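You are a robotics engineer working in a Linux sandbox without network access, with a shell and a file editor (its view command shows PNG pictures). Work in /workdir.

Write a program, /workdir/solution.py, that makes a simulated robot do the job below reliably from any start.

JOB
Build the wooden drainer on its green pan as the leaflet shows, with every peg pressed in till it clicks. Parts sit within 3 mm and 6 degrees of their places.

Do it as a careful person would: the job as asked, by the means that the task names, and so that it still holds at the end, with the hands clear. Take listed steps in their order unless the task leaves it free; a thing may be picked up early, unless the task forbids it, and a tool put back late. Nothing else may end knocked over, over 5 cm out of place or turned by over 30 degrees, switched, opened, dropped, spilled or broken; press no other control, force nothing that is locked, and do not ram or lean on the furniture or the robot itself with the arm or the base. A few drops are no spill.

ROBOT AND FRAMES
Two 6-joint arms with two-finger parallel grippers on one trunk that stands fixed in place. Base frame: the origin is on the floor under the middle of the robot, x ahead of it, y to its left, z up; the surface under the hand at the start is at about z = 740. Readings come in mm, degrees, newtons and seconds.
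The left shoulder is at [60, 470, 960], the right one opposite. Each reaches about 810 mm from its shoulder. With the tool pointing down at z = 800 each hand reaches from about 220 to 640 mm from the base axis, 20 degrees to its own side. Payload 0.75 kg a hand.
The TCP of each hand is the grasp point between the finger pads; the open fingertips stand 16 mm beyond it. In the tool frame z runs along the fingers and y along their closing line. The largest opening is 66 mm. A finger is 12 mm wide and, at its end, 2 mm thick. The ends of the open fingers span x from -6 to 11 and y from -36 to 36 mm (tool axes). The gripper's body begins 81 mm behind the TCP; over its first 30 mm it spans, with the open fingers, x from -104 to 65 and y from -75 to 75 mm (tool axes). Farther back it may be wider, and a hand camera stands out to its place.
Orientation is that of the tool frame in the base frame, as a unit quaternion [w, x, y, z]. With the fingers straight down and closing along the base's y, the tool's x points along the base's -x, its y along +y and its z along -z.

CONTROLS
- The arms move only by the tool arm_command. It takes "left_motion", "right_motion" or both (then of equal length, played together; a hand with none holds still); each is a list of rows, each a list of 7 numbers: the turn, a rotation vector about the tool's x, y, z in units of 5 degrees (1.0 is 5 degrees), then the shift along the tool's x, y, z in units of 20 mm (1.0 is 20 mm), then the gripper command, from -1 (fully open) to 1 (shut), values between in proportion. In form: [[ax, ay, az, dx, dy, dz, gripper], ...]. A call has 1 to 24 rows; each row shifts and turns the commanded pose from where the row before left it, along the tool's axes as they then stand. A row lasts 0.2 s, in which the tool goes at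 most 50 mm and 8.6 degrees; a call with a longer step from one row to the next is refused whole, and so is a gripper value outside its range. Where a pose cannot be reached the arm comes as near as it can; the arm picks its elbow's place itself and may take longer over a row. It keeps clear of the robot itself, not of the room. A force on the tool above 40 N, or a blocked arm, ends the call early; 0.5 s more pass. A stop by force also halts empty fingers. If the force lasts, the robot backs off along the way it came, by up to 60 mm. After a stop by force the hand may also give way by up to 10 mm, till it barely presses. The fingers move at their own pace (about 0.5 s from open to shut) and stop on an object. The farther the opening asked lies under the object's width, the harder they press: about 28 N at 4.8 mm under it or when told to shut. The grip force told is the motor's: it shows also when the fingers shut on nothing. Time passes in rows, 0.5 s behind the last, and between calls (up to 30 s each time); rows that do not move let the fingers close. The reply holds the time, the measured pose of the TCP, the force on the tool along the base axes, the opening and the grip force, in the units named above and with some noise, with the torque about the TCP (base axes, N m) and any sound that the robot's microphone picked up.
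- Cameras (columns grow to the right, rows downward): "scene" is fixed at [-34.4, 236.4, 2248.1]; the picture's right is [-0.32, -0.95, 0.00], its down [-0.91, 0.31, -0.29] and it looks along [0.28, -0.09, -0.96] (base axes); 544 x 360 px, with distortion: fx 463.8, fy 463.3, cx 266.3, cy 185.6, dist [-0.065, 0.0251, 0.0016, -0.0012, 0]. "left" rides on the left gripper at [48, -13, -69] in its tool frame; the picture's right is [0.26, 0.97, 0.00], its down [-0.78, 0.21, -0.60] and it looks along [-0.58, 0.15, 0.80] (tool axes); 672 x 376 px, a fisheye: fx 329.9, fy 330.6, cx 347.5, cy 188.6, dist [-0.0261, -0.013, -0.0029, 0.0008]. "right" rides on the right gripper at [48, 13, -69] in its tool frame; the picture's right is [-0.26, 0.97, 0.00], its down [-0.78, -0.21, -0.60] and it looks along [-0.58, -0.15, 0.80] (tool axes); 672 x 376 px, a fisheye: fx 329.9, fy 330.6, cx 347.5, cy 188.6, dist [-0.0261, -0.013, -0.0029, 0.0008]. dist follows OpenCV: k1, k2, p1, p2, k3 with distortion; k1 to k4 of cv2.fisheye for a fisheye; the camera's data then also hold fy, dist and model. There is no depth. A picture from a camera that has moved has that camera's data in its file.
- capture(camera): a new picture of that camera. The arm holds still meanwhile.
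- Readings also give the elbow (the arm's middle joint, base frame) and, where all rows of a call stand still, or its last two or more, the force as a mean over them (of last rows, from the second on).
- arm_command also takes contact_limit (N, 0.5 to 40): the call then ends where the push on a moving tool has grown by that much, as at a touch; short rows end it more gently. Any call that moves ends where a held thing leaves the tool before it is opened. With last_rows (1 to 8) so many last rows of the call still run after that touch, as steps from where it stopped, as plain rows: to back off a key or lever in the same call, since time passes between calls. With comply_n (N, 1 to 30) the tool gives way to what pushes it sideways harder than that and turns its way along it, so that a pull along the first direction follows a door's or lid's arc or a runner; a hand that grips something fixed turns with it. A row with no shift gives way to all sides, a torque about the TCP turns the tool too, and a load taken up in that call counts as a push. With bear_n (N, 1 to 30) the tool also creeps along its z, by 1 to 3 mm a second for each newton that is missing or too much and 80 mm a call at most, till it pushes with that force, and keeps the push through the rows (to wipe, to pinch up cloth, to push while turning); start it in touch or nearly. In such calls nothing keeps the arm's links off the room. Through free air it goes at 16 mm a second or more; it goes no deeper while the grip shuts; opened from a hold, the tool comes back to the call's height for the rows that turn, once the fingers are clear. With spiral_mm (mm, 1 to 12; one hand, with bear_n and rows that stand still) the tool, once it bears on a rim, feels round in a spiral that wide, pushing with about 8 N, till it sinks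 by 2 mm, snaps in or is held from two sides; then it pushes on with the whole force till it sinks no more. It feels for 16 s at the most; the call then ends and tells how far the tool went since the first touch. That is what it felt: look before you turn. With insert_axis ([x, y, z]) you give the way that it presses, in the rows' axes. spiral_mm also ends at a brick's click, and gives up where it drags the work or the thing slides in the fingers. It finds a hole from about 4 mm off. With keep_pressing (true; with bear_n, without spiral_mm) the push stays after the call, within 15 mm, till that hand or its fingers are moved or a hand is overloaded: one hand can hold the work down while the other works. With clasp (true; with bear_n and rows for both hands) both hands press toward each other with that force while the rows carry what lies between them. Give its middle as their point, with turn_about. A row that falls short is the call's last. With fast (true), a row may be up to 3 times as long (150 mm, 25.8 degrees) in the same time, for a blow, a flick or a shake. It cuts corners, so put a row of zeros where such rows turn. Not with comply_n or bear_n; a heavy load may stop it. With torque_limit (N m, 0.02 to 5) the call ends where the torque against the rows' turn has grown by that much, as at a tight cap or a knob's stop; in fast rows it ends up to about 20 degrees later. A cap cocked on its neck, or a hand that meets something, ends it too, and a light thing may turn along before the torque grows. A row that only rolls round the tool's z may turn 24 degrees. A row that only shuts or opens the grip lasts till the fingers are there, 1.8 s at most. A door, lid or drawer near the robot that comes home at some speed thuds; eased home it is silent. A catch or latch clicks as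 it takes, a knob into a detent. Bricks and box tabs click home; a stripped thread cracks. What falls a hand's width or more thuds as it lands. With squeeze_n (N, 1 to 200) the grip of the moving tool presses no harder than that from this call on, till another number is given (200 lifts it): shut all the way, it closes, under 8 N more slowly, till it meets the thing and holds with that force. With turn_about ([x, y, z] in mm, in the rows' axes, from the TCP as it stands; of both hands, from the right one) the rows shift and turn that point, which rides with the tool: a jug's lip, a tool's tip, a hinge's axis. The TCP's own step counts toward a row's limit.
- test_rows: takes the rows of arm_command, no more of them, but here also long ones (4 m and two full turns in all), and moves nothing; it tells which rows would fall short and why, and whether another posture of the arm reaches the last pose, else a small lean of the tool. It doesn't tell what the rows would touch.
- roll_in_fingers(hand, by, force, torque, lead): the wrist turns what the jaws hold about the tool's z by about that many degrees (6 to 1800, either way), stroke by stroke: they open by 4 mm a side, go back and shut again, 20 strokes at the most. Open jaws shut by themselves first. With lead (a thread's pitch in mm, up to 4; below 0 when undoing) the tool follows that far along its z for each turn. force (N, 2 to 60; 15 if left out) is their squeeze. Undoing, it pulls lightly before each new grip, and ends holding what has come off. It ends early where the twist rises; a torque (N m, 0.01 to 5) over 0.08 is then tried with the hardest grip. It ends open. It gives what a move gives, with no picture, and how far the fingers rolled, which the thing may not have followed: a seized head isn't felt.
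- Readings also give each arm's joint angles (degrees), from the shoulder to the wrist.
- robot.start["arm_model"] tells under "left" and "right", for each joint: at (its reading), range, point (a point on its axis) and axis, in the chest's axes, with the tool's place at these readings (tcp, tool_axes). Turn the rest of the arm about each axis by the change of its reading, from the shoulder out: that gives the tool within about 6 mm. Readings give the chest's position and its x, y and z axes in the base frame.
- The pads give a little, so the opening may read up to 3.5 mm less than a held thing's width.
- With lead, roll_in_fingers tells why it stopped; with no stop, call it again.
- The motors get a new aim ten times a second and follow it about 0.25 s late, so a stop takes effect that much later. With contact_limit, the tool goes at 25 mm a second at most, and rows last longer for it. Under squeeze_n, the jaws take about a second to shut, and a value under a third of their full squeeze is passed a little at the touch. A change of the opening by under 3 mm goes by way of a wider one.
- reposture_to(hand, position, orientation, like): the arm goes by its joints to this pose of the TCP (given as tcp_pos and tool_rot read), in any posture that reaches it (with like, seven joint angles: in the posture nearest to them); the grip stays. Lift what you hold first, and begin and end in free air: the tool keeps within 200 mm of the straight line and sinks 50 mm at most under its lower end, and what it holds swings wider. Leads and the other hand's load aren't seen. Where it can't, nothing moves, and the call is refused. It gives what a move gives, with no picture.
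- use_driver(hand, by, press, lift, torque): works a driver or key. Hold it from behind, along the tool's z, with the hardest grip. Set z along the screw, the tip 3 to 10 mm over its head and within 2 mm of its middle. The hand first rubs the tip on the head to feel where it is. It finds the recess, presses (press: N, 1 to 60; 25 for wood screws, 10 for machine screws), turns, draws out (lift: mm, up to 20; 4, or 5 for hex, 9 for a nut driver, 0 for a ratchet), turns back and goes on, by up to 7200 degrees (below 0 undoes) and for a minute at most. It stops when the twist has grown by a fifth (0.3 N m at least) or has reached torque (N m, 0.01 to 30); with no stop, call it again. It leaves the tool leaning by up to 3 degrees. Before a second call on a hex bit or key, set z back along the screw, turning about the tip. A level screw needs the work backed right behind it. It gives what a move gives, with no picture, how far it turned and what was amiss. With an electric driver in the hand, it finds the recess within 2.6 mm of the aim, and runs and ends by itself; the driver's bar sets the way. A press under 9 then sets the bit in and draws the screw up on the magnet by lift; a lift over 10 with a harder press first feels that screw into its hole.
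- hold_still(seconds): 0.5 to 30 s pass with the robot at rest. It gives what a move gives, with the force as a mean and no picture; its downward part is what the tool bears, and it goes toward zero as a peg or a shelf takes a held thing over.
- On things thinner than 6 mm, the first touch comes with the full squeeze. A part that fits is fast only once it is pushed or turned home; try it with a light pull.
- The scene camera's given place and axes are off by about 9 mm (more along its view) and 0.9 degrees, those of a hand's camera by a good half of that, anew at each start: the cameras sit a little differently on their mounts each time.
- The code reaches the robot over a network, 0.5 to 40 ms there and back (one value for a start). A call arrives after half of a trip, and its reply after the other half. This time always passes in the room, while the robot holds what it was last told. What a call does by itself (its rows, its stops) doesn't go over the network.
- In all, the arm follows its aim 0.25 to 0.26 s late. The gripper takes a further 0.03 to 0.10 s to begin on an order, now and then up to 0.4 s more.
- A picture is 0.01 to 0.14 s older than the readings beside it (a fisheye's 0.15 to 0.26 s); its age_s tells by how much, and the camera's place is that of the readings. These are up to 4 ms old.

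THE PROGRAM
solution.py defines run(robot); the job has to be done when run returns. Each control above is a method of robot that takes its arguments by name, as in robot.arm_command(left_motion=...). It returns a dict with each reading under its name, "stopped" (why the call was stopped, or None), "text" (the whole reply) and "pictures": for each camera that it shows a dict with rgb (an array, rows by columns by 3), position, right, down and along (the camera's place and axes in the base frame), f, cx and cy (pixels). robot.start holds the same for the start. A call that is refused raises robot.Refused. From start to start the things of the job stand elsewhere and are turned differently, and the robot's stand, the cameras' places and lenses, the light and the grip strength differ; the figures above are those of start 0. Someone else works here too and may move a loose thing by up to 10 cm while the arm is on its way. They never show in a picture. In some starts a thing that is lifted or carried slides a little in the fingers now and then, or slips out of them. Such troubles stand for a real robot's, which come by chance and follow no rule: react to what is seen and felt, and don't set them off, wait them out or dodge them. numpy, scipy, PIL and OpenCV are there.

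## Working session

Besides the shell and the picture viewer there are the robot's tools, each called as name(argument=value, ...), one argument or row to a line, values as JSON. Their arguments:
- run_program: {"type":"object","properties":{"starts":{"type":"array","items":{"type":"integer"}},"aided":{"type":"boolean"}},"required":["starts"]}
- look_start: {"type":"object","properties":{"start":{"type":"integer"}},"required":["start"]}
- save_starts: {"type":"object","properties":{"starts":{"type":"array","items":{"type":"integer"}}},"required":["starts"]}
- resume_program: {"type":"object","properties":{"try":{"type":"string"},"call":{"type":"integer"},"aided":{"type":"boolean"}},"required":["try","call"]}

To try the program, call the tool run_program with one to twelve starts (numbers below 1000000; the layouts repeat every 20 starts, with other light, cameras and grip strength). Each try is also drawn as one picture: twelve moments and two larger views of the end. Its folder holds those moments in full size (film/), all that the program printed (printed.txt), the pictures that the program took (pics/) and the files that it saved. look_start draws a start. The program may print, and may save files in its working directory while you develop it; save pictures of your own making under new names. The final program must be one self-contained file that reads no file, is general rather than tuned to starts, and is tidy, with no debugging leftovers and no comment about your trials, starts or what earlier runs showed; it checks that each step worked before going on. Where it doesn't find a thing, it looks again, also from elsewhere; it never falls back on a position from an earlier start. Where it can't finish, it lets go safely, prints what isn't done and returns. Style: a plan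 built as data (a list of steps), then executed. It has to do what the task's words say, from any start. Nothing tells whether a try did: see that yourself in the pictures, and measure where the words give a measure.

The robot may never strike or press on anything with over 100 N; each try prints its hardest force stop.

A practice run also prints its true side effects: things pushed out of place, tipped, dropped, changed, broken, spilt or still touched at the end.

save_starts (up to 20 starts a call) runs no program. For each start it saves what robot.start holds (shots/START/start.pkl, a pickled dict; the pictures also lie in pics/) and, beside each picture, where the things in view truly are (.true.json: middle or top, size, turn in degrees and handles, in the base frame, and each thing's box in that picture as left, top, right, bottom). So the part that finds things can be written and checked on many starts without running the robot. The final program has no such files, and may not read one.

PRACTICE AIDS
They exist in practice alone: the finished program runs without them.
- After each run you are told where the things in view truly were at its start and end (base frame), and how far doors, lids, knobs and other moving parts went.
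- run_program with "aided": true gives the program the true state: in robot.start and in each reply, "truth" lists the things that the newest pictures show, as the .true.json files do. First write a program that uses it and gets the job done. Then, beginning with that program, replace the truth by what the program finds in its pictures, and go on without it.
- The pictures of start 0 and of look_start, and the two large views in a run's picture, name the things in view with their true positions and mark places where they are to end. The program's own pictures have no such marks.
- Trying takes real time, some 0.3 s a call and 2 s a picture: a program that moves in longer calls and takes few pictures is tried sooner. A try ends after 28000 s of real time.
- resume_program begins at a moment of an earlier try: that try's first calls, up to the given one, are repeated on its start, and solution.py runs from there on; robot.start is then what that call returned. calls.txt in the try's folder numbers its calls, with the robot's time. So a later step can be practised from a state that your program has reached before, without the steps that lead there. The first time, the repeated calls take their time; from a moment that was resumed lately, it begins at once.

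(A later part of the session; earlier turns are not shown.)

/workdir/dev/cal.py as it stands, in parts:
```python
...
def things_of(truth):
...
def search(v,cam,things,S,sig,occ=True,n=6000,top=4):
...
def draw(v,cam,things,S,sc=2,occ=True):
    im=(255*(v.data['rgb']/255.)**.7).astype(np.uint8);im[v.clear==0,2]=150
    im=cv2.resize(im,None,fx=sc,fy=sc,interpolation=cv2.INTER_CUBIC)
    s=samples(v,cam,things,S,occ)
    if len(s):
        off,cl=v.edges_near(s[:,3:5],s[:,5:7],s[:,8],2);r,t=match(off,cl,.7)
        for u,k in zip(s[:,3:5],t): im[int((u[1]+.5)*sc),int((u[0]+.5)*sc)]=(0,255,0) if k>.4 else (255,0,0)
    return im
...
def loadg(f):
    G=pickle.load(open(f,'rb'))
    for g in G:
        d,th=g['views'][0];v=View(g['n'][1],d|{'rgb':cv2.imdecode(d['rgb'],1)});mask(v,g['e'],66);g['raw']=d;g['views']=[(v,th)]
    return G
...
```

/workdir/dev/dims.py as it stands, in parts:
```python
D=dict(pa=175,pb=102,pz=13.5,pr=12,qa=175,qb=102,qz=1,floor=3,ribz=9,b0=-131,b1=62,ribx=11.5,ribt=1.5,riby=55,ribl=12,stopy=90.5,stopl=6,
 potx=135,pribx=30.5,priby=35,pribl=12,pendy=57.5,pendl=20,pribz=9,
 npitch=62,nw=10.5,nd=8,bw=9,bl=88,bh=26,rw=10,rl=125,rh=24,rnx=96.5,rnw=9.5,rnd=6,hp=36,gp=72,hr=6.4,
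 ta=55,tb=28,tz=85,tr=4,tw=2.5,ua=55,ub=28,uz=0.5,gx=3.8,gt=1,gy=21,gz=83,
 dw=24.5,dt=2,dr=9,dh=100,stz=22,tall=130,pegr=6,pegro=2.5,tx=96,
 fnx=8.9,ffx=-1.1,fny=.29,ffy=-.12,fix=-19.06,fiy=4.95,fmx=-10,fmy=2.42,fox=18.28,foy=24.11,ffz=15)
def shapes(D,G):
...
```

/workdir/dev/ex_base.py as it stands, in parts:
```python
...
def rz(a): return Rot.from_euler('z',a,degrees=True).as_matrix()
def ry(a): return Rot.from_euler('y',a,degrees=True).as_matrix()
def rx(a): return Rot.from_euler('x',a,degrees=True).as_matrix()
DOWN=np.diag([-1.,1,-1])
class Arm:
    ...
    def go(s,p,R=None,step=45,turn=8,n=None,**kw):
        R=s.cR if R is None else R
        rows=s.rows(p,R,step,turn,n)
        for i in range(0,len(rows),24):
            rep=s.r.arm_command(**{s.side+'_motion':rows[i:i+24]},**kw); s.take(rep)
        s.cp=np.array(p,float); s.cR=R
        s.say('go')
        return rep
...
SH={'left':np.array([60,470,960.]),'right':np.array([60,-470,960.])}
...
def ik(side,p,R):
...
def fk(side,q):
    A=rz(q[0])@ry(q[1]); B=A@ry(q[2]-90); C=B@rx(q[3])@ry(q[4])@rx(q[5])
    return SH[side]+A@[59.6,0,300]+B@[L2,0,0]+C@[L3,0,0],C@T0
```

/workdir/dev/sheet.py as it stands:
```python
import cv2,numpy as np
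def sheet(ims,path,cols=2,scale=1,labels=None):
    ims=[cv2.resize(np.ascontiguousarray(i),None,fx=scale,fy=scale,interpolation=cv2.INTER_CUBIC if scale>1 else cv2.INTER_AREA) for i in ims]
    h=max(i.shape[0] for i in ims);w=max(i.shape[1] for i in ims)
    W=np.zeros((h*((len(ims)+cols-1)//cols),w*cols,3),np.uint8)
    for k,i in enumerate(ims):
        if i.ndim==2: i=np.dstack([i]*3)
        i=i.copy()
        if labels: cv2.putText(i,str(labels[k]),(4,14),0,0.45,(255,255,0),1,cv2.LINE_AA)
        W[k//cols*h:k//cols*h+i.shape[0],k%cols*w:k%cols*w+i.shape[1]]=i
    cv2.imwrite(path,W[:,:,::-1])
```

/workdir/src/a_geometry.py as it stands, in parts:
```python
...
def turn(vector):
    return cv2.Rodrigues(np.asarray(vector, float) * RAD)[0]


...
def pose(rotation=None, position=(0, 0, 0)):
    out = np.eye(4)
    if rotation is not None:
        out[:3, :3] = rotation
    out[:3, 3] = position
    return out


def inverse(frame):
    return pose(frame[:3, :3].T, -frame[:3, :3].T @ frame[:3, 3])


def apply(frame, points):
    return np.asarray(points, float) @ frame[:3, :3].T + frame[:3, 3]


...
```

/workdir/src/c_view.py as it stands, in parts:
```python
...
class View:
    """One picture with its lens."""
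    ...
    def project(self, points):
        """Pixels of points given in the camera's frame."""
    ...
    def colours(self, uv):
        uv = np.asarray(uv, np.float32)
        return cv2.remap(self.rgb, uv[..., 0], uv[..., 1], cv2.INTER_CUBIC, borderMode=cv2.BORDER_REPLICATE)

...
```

```bash
cd /workdir; cat > dev/cal4.py <<'E'
exec(open('dev/cal.py').read())
G=loadg('/tmp/groups2.pkl');D=pickle.load(open('data/D.pkl','rb'));D.update(ta=55,tb=28,tw=2.5,tz=85,dt=2);S=shapes(D,globals())
ims=[]
for i,(x0,y0) in ((26,(200,0)),(28,(170,0)),(64,(200,0)),(60,(200,0))):
    g=G[i];v,th=g['views'][0];ims.append(draw(v,g['cam'],th,S,3)[y0*3:y0*3+660,x0*3:x0*3+900])
sheet(ims,'view/a.png',2)
pickle.dump([dict(n=g['n'],cam=g['cam'],told=g['views'][0][0].told,e=g['e'],rep=g['rep'],sc=g['sc']) for g in G],open('data/poses.pkl','wb'))
E
python3 dev/cal4.py
cat > dev/cal5.py <<'E'
exec(open('dev/cal.py').read())
from scipy.optimize import least_squares
P=pickle.load(open('data/poses.pkl','rb'));E=pickle.load(open('data/eyes.pkl','rb'))
def feats(side,q,qc):
    p,R=xb.fk(side,q);w=p-R[:,2]*200-xb.SH[side];r=np.hypot(*w[:2]);el=np.hypot(*(ry(q[1])@[59.6,0,300])[:2])*np.sign(q[1]+11.2)
    c=w+R[:,2]*90;rc=c[:2]@w[:2]/r
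    B=rz(q[0])@ry(q[1]+q[2]-90);g=np.cross(R[:,2],-EZ)
    return np.array([0,(el+rc)/800-.8,(rc-el)/300-1,g@B[:,0],g@(B@rx(q[3]))[:,1],R[2,1]])
for name in('off','off+base','off+base+sag','off+base+sag+tool','off+base+sag+tool+sign','off+base+sag+tool+sign+gain','off+sag+sign+tool','off+sag+sign'):
  print(name)
  for n in E:
    side=n[1];G=[g for g in P if g['n']==n];e0,e=E[n]
    Q=[];F=[]
    for g in G:
        T=g['told']@inverse(e0);q=xb.ik(side,T[:3,3],T[:3,:3]);Q.append(q);F.append(feats(side,q,None))
    Q=np.array(Q)
    sg=np.r_[[3]*6,[1,1,.001,8,8,8] if 'base' in name else [1e-3]*6,[3 if 'sag' in name else 1e-3]*6,[2,2,2,8,8,8] if 'tool' in name else [.2,.2,.2,.5,.5,.5],[2 if 'sign' in name else 1e-3]*3,[3 if 'gain' in name else 1e-3]*6]
    def res(x):
        x=x*sg;r=[]
        for g,q,f in zip(G,Q,F):
            p,R=xb.fk(side,q+x[:6]+x[12:18]*f+np.r_[0,0,0,x[24:27]*np.tanh(f[3:]/.05)]+x[27:]*(q-Q.mean(0))/100);Rb=turn(x[6:9])
            T=pose(Rb@R,Rb@(p-xb.SH[side])+xb.SH[side]+x[9:12])@pose(turn(x[18:21]),x[21:24])
            r.append(gap(T,g['cam']@inverse(e))/[.3,.3,.3,1,1,1])
        return np.r_[np.ravel(r),x/sg]
    s=least_squares(res,np.zeros(len(sg)),loss='soft_l1');r=s.fun[:-len(sg)].reshape(-1,6)*[.3,.3,.3,1,1,1]
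    x=s.x*sg
    print('  ',n,r.std(0),*( [x[i:i+6].round(1) for i in(0,6,12,18)]+[x[24:27].round(1),x[27:].round(1)] if 'gain' in name else []))
E
python3 dev/cal5.py
```

```text
off
   (10, 'left') [0.43 0.36 0.53 2.24 1.84 2.07]
   (10, 'right') [0.86 0.46 0.73 2.89 3.24 2.62]
   (13, 'left') [0.2  0.23 0.17 0.6  1.83 0.8 ]
   (13, 'right') [0.19 0.3  0.15 1.8  2.14 1.27]
   (14, 'left') [0.15 0.23 0.13 1.08 0.92 0.94]
   (14, 'right') [0.14 0.2  0.09 0.8  0.66 0.72]
off+base
   (10, 'left') [0.44 0.35 0.52 2.12 1.89 2.11]
   (10, 'right') [0.86 0.46 0.72 2.8  3.12 2.56]
   (13, 'left') [0.11 0.16 0.15 0.6  0.78 0.48]
   (13, 'right') [0.08 0.23 0.11 1.34 0.9  0.3 ]
   (14, 'left') [0.08 0.19 0.13 0.75 0.79 0.55]
   (14, 'right') [0.13 0.15 0.09 0.41 0.53 0.39]
off+base+sag
   (10, 'left') [0.44 0.35 0.52 2.12 1.88 2.12]
   (10, 'right') [0.82 0.44 0.7  2.77 2.98 2.58]
   (13, 'left') [0.11 0.16 0.14 0.59 0.78 0.49]
   (13, 'right') [0.08 0.23 0.11 1.33 0.87 0.29]
   (14, 'left') [0.1  0.19 0.12 0.77 0.69 0.55]
   (14, 'right') [0.12 0.16 0.08 0.4  0.52 0.37]
off+base+sag+tool
   (10, 'left') [0.42 0.34 0.52 2.12 1.88 2.12]
   (10, 'right') [0.79 0.43 0.7  2.75 3.   2.57]
   (13, 'left') [0.1  0.16 0.14 0.61 0.72 0.51]
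   (13, 'right') [0.08 0.22 0.11 1.32 0.88 0.27]
   (14, 'left') [0.09 0.19 0.12 0.79 0.63 0.57]
   (14, 'right') [0.13 0.15 0.08 0.37 0.5  0.39]
off+base+sag+tool+sign
   (10, 'left') [0.42 0.35 0.52 2.11 1.86 2.12]
   (10, 'right') [0.76 0.43 0.69 2.77 2.95 2.57]
   (13, 'left') [0.11 0.17 0.14 0.58 0.7  0.5 ]
   (13, 'right') [0.07 0.22 0.11 1.33 0.87 0.27]
   (14, 'left') [0.09 0.19 0.12 0.82 0.6  0.58]
   (14, 'right') [0.13 0.15 0.08 0.37 0.49 0.39]
off+base+sag+tool+sign+gain
   (10, 'left') [0.42 0.36 0.46 2.15 1.83 2.08] [ 0.4 -0.2  0.4 -1.4 -1.3  0.4] [-0.2 -0.   0.  -2.   0.2 -0.1] [-0.   1.6 -0.5 -0.8  0.1  0.4] [ 0.1  0.1  0.2 -0.4  0.5  2. ] [0.1 0.1 0.1] [-0.1 -1.7  0.1 -0.9  0.2 -0.4]
   (10, 'right') [0.75 0.42 0.7  2.75 2.75 2.47] [ 0.7  0.1  0.6 -2.3 -1.   3. ] [ 0.  -0.4  0.  -1.   4.3  1.7] [ 0.   0.2 -0.5  3.2  0.8  1.2] [-0.2 -0.1  1.1 -1.1 -0.6  1.5] [-0.2 -0.  -0.1] [-0.5 -0.7 -0.5 -0.   0.4 -0. ]
   (13, 'left') [0.1  0.17 0.14 0.55 0.67 0.45] [-0.1  0.1 -0.4 -0.2 -1.6 -2.3] [-0.2 -0.3 -0.  -7.7 -0.9 -2.5] [ 0.  -0.5  0.5  0.1 -0.2 -0.3] [-0.1 -0.  -0.9 -0.2  0.3  2.4] [-0.   0.1  0.1] [ 0.3  1.1  0.3 -0.4  0.1 -0.2]
   (13, 'right') [0.07 0.22 0.11 1.32 0.87 0.27] [ 0.5 -0.5 -0.  -2.  -3.4 -0.6] [ -0.2   0.3   0.  -14.    3.4  -0.5] [-0.  -0.   0.  -0.3 -0.  -0.2] [-0.1 -0.1 -0.3 -0.7 -0.   2.5] [0. 0. 0.] [ 0.  -0.1 -0.2 -0.1 -0.   0.1]
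   (14, 'left') [0.09 0.2  0.11 0.8  0.5  0.47] [ 0.7 -0.5 -0.6 -2.5  1.8  2. ] [-0.2  0.4  0.   2.8  3.5 -2.8] [-0.   1.  -0.3  0.5  0.1 -0.3] [-0.  -0.   0.8 -0.6 -0.2  1.7] [0. 0. 0.] [ 0.2 -0.4  0.6  0.3  0.4 -0.2]
   (14, 'right') [0.13 0.13 0.07 0.36 0.48 0.32] [ 0.1 -0.9  0.4 -1.3 -0.  -3.5] [-0.6  0.4  0.   0.9  4.3 -0.4] [ 0.  -0.6 -1.1 -0.1  0.5  0.1] [-0.1 -0.2 -1.2  0.9  0.4  0.2] [-0.  0. -0.] [ 0.  -0.  -0.5  0.6  0.3  0.1]
off+sag+sign+tool
   (10, 'left') [0.42 0.35 0.52 2.22 1.82 2.12]
   (10, 'right') [0.81 0.44 0.7  2.88 3.16 2.62]
   (13, 'left') [0.22 0.21 0.14 0.63 1.76 0.49]
   (13, 'right') [0.31 0.23 0.12 1.68 1.93 0.46]
   (14, 'left') [0.15 0.24 0.13 1.17 0.82 0.72]
   (14, 'right') [0.12 0.24 0.09 0.77 0.6  0.36]
off+sag+sign
   (10, 'left') [0.43 0.36 0.52 2.21 1.83 2.11]
   (10, 'right') [0.82 0.44 0.71 2.84 3.13 2.59]
   (13, 'left') [0.24 0.2  0.15 0.62 1.82 0.47]
   (13, 'right') [0.34 0.23 0.14 1.65 2.01 0.44]
   (14, 'left') [0.15 0.23 0.13 1.13 0.89 0.8 ]
   (14, 'right') [0.12 0.24 0.09 0.76 0.65 0.36]
```

View /workdir/view/a.png

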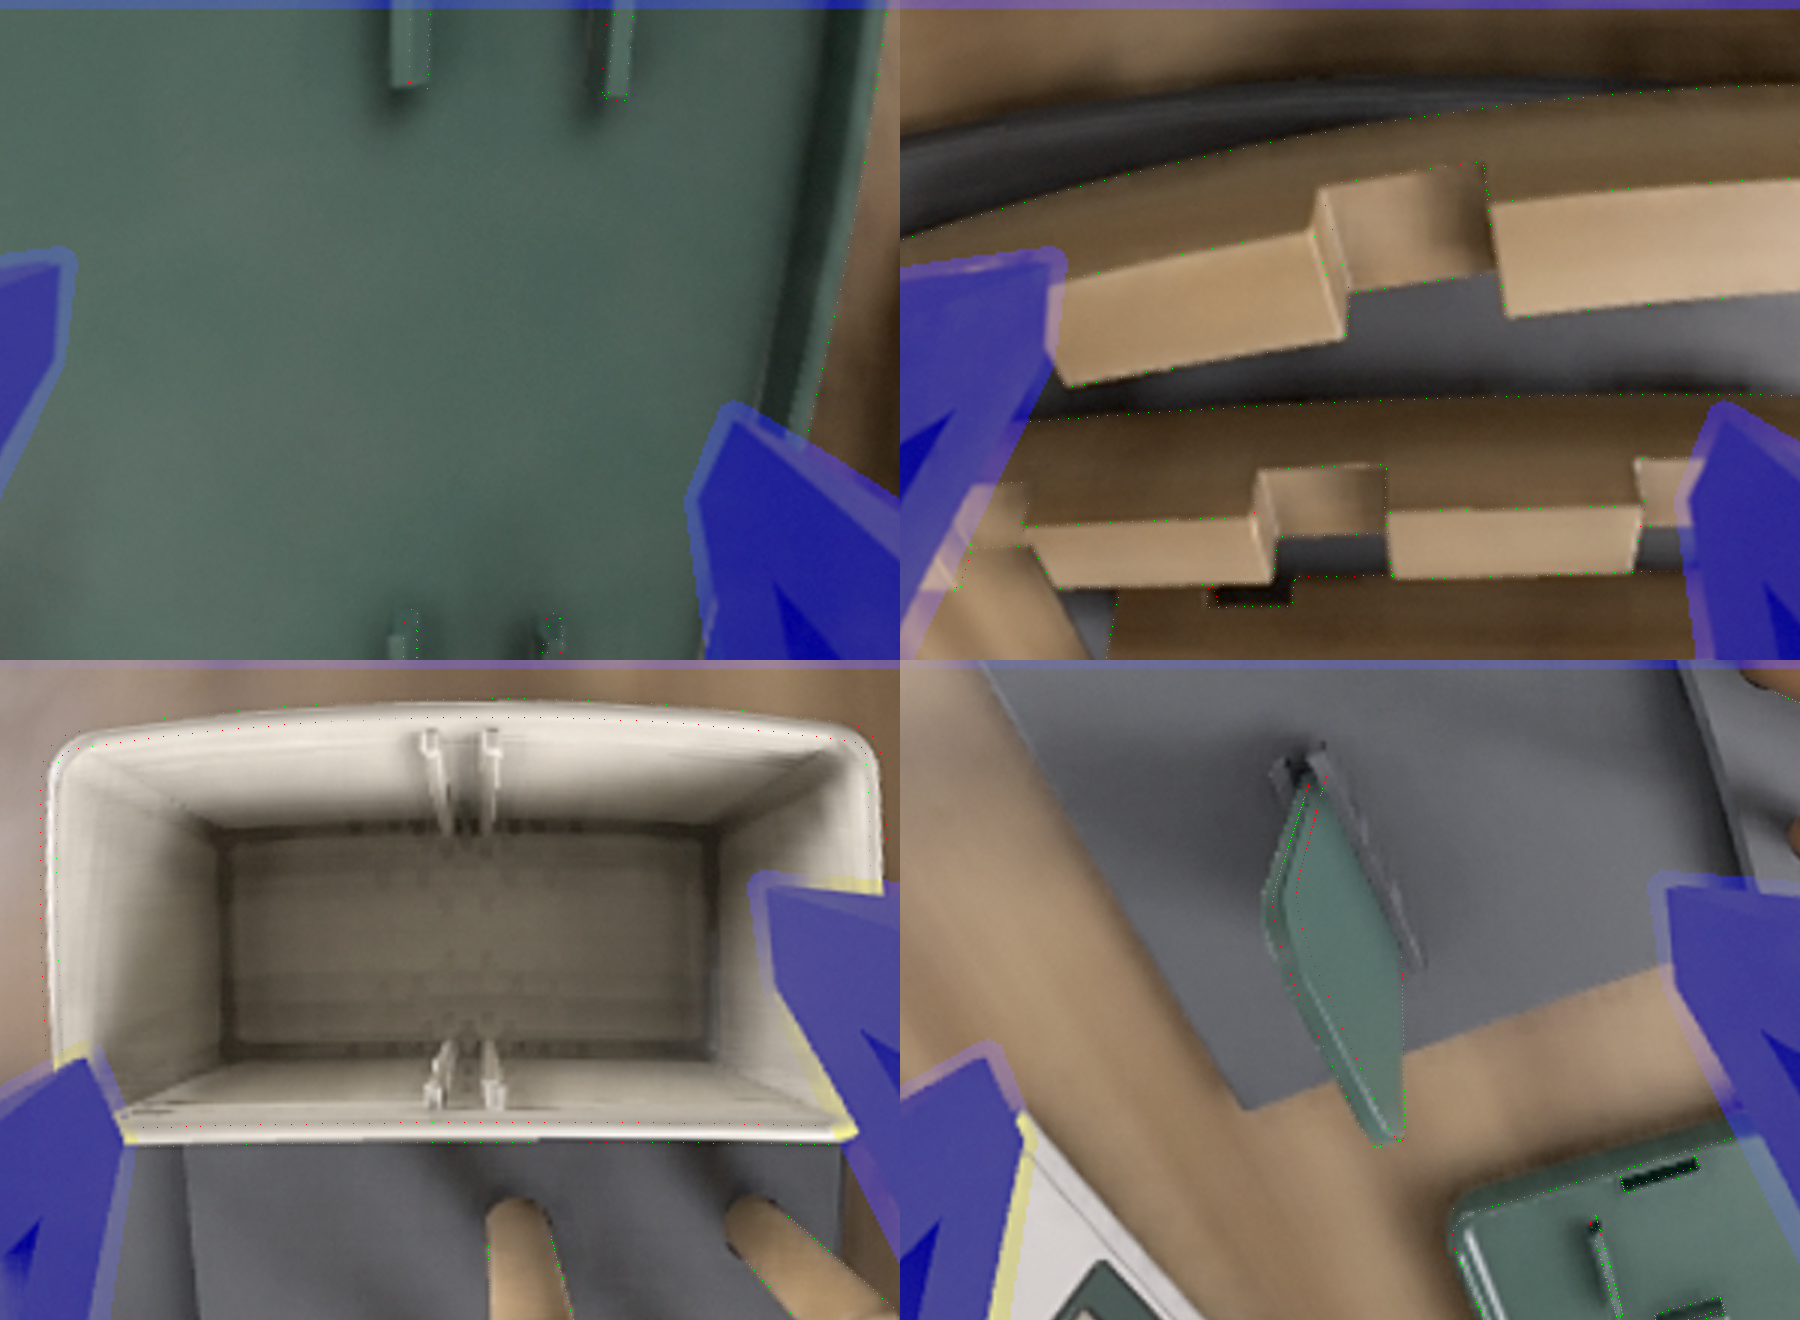

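```bash
cd /workdir
cat > dev/cal5.py <<'E'
exec(open('dev/cal.py').read())
from scipy.optimize import least_squares
P=pickle.load(open('data/poses.pkl','rb'));E=pickle.load(open('data/eyes.pkl','rb'))
for name in('','back','drift','back+drift'):
  print(name)
  for n in E:
    side=n[1];G=[g for g in P if g['n']==n and 'cmd' in g['rep']];e0,e=E[n]
    Q=np.array([xb.ik(side,T[:3,3],T[:3,:3]) for T in[g['told']@inverse(e0) for g in G]]);dq=np.sign(np.diff(Q,axis=0,prepend=Q[:1]))
    sg=np.r_[[3]*6,[1,1,.001,8,8,8],[1 if 'back' in name else 1e-3]*6,[.3,.3,.3,1,1,1],[1 if 'drift' in name else 1e-3]*6]
    def res(x):
        x=x*sg;r=[]
        for g,q,f in zip(G,Q,dq):
            p,R=xb.fk(side,q+x[:6]+x[12:18]*f+x[24:]*(g['rep']['time_s']-G[12]['rep']['time_s'])/100);Rb=turn(x[6:9])
            T=pose(Rb@R,Rb@(p-xb.SH[side])+xb.SH[side]+x[9:12])@pose(turn(x[18:21]),x[21:24])
            r.append(gap(T,g['cam']@inverse(e))/[.1,.1,.1,.5,.5,.5])
        return np.r_[np.ravel(r),x/sg]
    s=least_squares(res,np.zeros(len(sg)),loss='soft_l1');r=s.fun[:-len(sg)].reshape(-1,6)*[.1,.1,.1,.5,.5,.5]
    x=s.x*sg
    print('  ',n,np.median(abs(r),0)*1.48,x[12:18].round(2) if 'back' in name else '',x[24:].round(2) if 'drift' in name else '',x[:12].round(1) if not name else '',x[18:24].round(1) if not name else '')
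E
python3 dev/cal5.py
```

```text
   (10, 'left') [0.07 0.1  0.09 0.55 0.36 0.58]   [ 0.4 -0.4  0.4 -1.4 -1.3  0.5 -0.   0.   0.  -2.   0.  -0.6] [ 0.1  0.   0.  -0.4  0.4  0.9]
   (10, 'right') [0.1  0.13 0.04 0.48 0.19 0.47]   [ 0.7 -0.3  0.1 -2.4 -0.6  4.  -0.3  0.1  0.  -2.2  3.5 -0.2] [-0.2 -0.1  0.  -1.  -0.4  1. ]
   (13, 'left') [0.12 0.1  0.12 0.5  0.87 0.6 ]   [-0.   0.2 -0.6 -0.2 -1.6 -3.1 -0.1 -0.2 -0.  -8.4 -0.8 -2.2] [-0.1 -0.1 -0.  -0.2  0.2  1.6]
   (13, 'right') [0.09 0.08 0.05 0.31 0.36 0.26]   [  0.6  -0.4  -0.3  -2.   -3.3  -0.9  -0.3   0.3   0.  -14.4   2.7  -1. ] [-0.1 -0.1 -0.  -0.9  0.   2.3]
   (14, 'left') [0.08 0.14 0.12 0.47 0.56 0.39]   [ 0.8 -0.3 -0.3 -2.6  1.6  2.8 -0.3  0.3  0.   2.9  3.  -1.8] [-0.  -0.   0.  -0.5 -0.3  1.2]
   (14, 'right') [0.07 0.12 0.08 0.28 0.4  0.36]   [ 0.1 -0.9  0.1 -1.3  0.4 -4.7 -0.6  0.4  0.   0.9  4.  -2.3] [-0.2 -0.2 -0.   0.7  0.4  0.5]
back
   (10, 'left') [0.08 0.13 0.11 0.44 0.26 0.52] [ 0.04  0.02 -0.    0.   -0.02  0.01]   
   (10, 'right') [0.09 0.13 0.05 0.44 0.22 0.49] [ 0.01 -0.04 -0.07 -0.   -0.02  0.01]   
   (13, 'left') [0.11 0.12 0.11 0.55 0.79 0.62] [ 0.04  0.03  0.    0.01 -0.03 -0.01]   
   (13, 'right') [0.07 0.07 0.06 0.37 0.33 0.22] [ 0.02  0.01 -0.01 -0.02 -0.01  0.01]   
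   (14, 'left') [0.08 0.14 0.1  0.41 0.58 0.34] [ 0.03  0.01  0.01  0.01 -0.01 -0.07]   
   (14, 'right') [0.08 0.12 0.06 0.28 0.43 0.33] [ 0.01 -0.04 -0.04  0.02  0.01  0.01]   
drift
   (10, 'left') [0.09 0.11 0.1  0.5  0.4  0.62]  [ 0.05 -0.07  0.04  0.14  0.05 -0.14]  
   (10, 'right') [0.08 0.1  0.04 0.48 0.2  0.51]  [-0.11  0.05 -0.1   0.18  0.13 -0.14]  
   (13, 'left') [0.1  0.08 0.12 0.5  0.86 0.37]  [ 0.05  0.02  0.23  0.17 -0.29 -0.01]  
   (13, 'right') [0.09 0.08 0.06 0.32 0.33 0.28]  [-0.04  0.02 -0.07  0.02  0.08 -0.07]  
   (14, 'left') [0.08 0.13 0.11 0.4  0.67 0.51]  [-0.11  0.11 -0.01  0.13 -0.18 -0.22]  
   (14, 'right') [0.07 0.11 0.09 0.31 0.35 0.34]  [ 0.27 -0.15  0.21 -0.35 -0.2   0.29]  
back+drift
   (10, 'left') [0.06 0.14 0.09 0.4  0.33 0.52] [ 0.04  0.02 -0.    0.01 -0.02  0.02] [ 0.02 -0.06  0.01  0.16  0.09 -0.17]  
   (10, 'right') [0.07 0.09 0.04 0.43 0.19 0.5 ] [ 0.01 -0.04 -0.06  0.01 -0.01  0.01] [-0.13  0.02 -0.04  0.19  0.1  -0.16]  
   (13, 'left') [0.09 0.1  0.09 0.46 0.59 0.38] [ 0.04  0.03  0.01  0.   -0.02 -0.02] [ 0.04  0.03  0.19  0.18 -0.25 -0.01]  
   (13, 'right') [0.07 0.07 0.05 0.34 0.35 0.23] [ 0.02  0.01 -0.01 -0.02 -0.02  0.01] [-0.05  0.01 -0.07  0.05  0.06 -0.07]  
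   (14, 'left') [0.09 0.13 0.09 0.37 0.57 0.45] [ 0.03  0.    0.02  0.01 -0.   -0.07] [-0.12  0.1   0.02  0.14 -0.21 -0.18]  
   (14, 'right') [0.07 0.08 0.08 0.3  0.41 0.34] [ 0.01 -0.03 -0.03  0.02  0.01  0.01] [ 0.28 -0.14  0.2  -0.35 -0.2   0.32]  
```

```bash
cd /workdir; cat dev/ex_base.py > solution.py; cat >> solution.py <<'E'
def run(robot):
    L=Arm(robot,'left');Rr=Arm(robot,'right');L.cR=DOWN.copy()
    Arm.say=lambda s,t:None
    log=[]
    Rr.go([350,-450,1000],DOWN)
    def goq(tag,q,n=1):
        p,R=fk('left',q); L.go(p,R,n=n); qm=ik('left',L.p,L.R); log.append((tag,q.copy(),qm,L.rep))
    P,R=[450,100,880],rz(-40)@ry(-15)@DOWN
    L.go([450,100,920],R);L.go(P,R); q0=ik('left',P,R)
    for i in range(5): goq('zero',q0)
    for a in list(np.arange(1,16)*.07)+list(np.arange(14,-8,-1)*.07):
        goq('all',q0+a*np.array([1,1,-1,1,1,1]))
    for i in range(3): goq('zero',q0+a*np.array([1,1,-1,1,1,1]),5)
    for i in range(12):
        L.go(L.cp+[0,0,-3]);log.append(('down',ik('left',L.cp,L.cR),ik('left',L.p,L.R),L.rep))
    pickle.dump(log,open('log.pkl','wb'))
E
```

```text
(no output)
```

run_program(
  starts=[10],
  aided=true,
)

```text
start 10: the program ran to its end; ended at 46 s after 60 calls; force stops 0; side effects: none; picture: runs/007_start10/film.png
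truly, at the start (base frame, mm): green drainer pan middle [403.0, 41.0, 747.0], turned -93.0 degrees; notched bearer middle [475.0, 310.0, 761.0], turned -90.0 degrees; notched bearer middle [458.0, 255.0, 761.0], turned -83.0 degrees; plate rail middle [573.0, 543.0, 752.0], turned -173.0 degrees; plate rail middle [403.0, 363.0, 760.0], turned -1.0 degrees; glass rail middle [404.0, 413.0, 760.0], turned -1.0 degrees; cream cutlery pot middle [327.0, -460.0, 782.0], turned -91.0 degrees; green pot divider middle [475.0, -248.0, 798.0], turned -90.0 degrees; short drainer peg middle [270.0, -218.0, 786.0], turned -90.0 degrees; short drainer peg middle [270.0, -264.0, 786.0], turned -90.0 degrees; short drainer peg middle [270.0, -310.0, 786.0], turned -90.0 degrees; short drainer peg middle [270.0, -356.0, 786.0], turned -90.0 degrees; short drainer peg middle [270.0, -402.0, 786.0], turned -90.0 degrees; short drainer peg middle [318.0, -218.0, 786.0], turned -90.0 degrees; short drainer peg middle [318.0, -264.0, 786.0], turned -90.0 degrees; short drainer peg middle [318.0, -310.0, 786.0], turned -90.0 degrees
truly, at the end (base frame, mm): green drainer pan middle [403.0, 41.0, 747.0], turned -93.0 degrees; notched bearer middle [475.0, 310.0, 761.0], turned -90.0 degrees; notched bearer middle [458.0, 255.0, 761.0], turned -83.0 degrees; plate rail middle [573.0, 543.0, 752.0], turned -173.0 degrees; plate rail middle [403.0, 363.0, 760.0], turned -1.0 degrees; glass rail middle [404.0, 413.0, 760.0], turned -1.0 degrees; cream cutlery pot middle [327.0, -460.0, 782.0], turned -91.0 degrees; green pot divider middle [475.0, -248.0, 798.0], turned -90.0 degrees; short drainer peg middle [270.0, -218.0, 786.0], turned -90.0 degrees; short drainer peg middle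 [270.0, -264.0, 786.0], turned -90.0 degrees; short drainer peg middle [270.0, -310.0, 786.0], turned -90.0 degrees; short drainer peg middle [270.0, -356.0, 786.0], turned -90.0 degrees; short drainer peg middle [270.0, -402.0, 786.0], turned -90.0 degrees; short drainer peg middle [318.0, -218.0, 786.0], turned -90.0 degrees; short drainer peg middle [318.0, -264.0, 786.0], turned -90.0 degrees; short drainer peg middle [318.0, -310.0, 786.0], turned -90.0 degrees
```

```bash
cd /workdir; python3 - <<'E'
import pickle,numpy as np,glob
log=pickle.load(open(sorted(glob.glob('runs/*/log.pkl'))[-1],'rb'))
q0=log[0][1];p0=np.array(log[0][3]['left_tcp_pos'])
f=lambda v,k:' '.join(str(int(round(x*k))) for x in v)
for tag,q,qm,rep in log:
    print(tag[0],round((q-q0)[0]*100),'|',f(qm-(q0 if tag!='down' else q),100),'|',f(rep['left_tcp_pos']-p0,10))
E
```

```text
z 0 | -9 -77 -88 -24 165 29 | 0 0 0
z 0 | -12 -69 -98 -17 183 23 | -1 1 -3
z 0 | -12 -70 -92 -17 178 23 | -2 2 -5
z 0 | -7 -70 -88 -18 174 27 | 0 5 -7
z 0 | -7 -71 -82 -18 169 27 | -1 6 -9
a 7 | -5 -66 -87 -19 168 30 | 2 6 -11
a 14 | 6 -74 -70 -14 148 28 | 9 15 -12
a 21 | 6 -60 -75 -9 155 36 | 9 17 -22
a 28 | 28 -40 -76 -27 156 67 | 18 30 -41
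a 35 | 29 -42 -67 -8 145 55 | 22 35 -43
a 42 | 30 -19 -71 6 156 49 | 22 42 -63
a 49 | 49 -19 -62 0 147 71 | 32 55 -67
a 56 | 50 -18 -64 0 148 72 | 33 55 -67
a 63 | 69 -10 -78 1 169 91 | 45 69 -68
a 70 | 66 -3 -67 39 190 91 | 40 84 -83
a 77 | 69 16 -93 45 211 92 | 46 85 -88
a 84 | 86 19 -93 40 208 111 | 56 95 -90
a 91 | 87 22 -98 40 210 112 | 58 95 -90
a 98 | 89 28 -103 68 206 116 | 67 100 -93
a 105 | 99 27 -96 67 202 111 | 72 108 -95
a 98 | 100 30 -104 67 206 112 | 74 107 -94
a 91 | 101 32 -107 67 207 113 | 75 107 -94
a 84 | 100 34 -107 67 205 112 | 75 106 -96
a 77 | 97 36 -108 68 205 109 | 74 104 -97
a 70 | 89 34 -105 57 200 106 | 67 96 -96
a 63 | 70 34 -98 63 193 84 | 55 85 -100
a 56 | 60 35 -103 66 198 73 | 50 78 -98
a 49 | 66 41 -109 -9 194 102 | 41 64 -101
a 42 | 65 41 -106 -8 192 101 | 40 64 -102
a 35 | 49 45 -97 20 162 72 | 39 56 -109
a 28 | 48 45 -94 20 160 71 | 38 56 -110
a 21 | 29 43 -90 26 159 49 | 26 45 -110
a 14 | 19 39 -81 29 154 37 | 18 40 -111
a 7 | 23 37 -56 -19 112 42 | 12 32 -120
a 0 | 17 37 -52 -17 108 35 | 8 29 -122
a -7 | 15 41 -59 -24 121 47 | 4 27 -123
a -14 | -6 42 -60 -18 121 23 | -8 14 -124
a -21 | -6 37 -54 -60 116 33 | -17 6 -122
a -28 | -9 35 -51 -60 115 30 | -19 5 -122
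a -35 | -14 35 -51 -58 115 24 | -22 2 -122
a -42 | -31 41 -59 -55 118 16 | -31 -11 -123
a -49 | -35 35 -35 -58 71 -49 | -31 -17 -127
z -49 | -38 33 -30 -57 67 -53 | -34 -18 -128
z -49 | -38 29 -21 -59 61 -37 | -36 -17 -129
z -49 | -42 25 -14 -58 58 -42 | -40 -18 -129
d -49 | 7 50 -65 -10 109 9 | -37 -21 -135
d -49 | 4 25 -46 -1 104 -10 | -41 -18 -152
d -49 | 5 6 -55 -9 116 -4 | -39 -21 -161
d -49 | 4 -19 -46 -4 96 -9 | -35 -25 -171
d -49 | 3 -45 -48 -6 99 -4 | -32 -29 -175
d -49 | -3 -68 -53 2 115 -14 | -34 -32 -183
d -49 | 1 -74 -61 -13 126 -2 | -32 -34 -203
d -49 | 0 -83 -54 -11 101 -14 | -28 -39 -227
d -49 | 2 -92 -40 -20 107 3 | -34 -34 -257
d -49 | 0 -87 -52 -20 113 1 | -32 -38 -286
d -49 | 1 -81 -54 -20 110 3 | -30 -39 -320
d -49 | 0 -76 -64 -20 114 2 | -28 -42 -350
```

```bash
cd /workdir; cat > dev/top.py <<'E'
exec(open('dev/cal.py').read())
D=pickle.load(open('data/D.pkl','rb'));D.update(ta=55,tb=28,tw=2.5,tz=85,dt=2);S=shapes(D,globals())
ims=[];L=[0,2,4,6,8,10,16,17,19]
for s in L:
    d=pickle.load(open(f'shots/{s}/start.pkl','rb'));v=View('scene',d['pictures']['scene'])
    tr={(t['name'],tuple(t['centre'])):t for c in('scene','left','right') for t in json.load(open(f'shots/{s}/pics/000_{c}.true.json'))['things']}
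    c,sc,n=search(v,v.told,things_of(tr.values()),S,np.array([.6,.6,.6,6,6,12]));print(s,gap(v.told,c),round(sc,2))
    xs=np.arange(1100,100,-3.);ys=np.arange(1000,-800,-3.)
    X=np.stack(np.broadcast_arrays(xs[:,None],ys[None],740.),-1)
    im=np.clip(v.colours(v.project(apply(inverse(c),X))),0,255);im=(255*(im/255)**.6).astype(np.uint8)
    for x in range(200,1100,100):
        for y in range(-700,1000,100): cv2.circle(im,(int((1000-y)/3),int((1100-x)/3)),1,(255,0,0) if y%500==0 or x%500==0 else (0,0,255),-1)
    ims.append(im)
sheet(ims,'view/a.png',3,1,L)
E
python3 dev/top.py
```

```text
0 [-0.34  0.36 -0.   -0.52 -1.84 10.24] 0.69
2 [ 0.41  0.51 -0.56  1.83  3.5  -5.65] 0.71
4 [-0.18 -0.29 -0.3   1.   -0.02 -0.92] 0.75
6 [-0.12  0.81  0.62 -3.07  3.03 -5.49] 0.73
8 [-0.05 -0.87  0.2   4.76  1.05 -1.22] 0.63
10 [ 0.19 -0.01  0.1  -1.52 -2.25 12.16] 0.73
16 [-0.38  0.35  0.27  1.12 -1.15  6.01] 0.68
17 [ 0.43  0.13 -0.24 -3.07  2.09 19.9 ] 0.74
19 [ -0.15  -0.03   0.51   2.31   4.24 -12.33] 0.64
```

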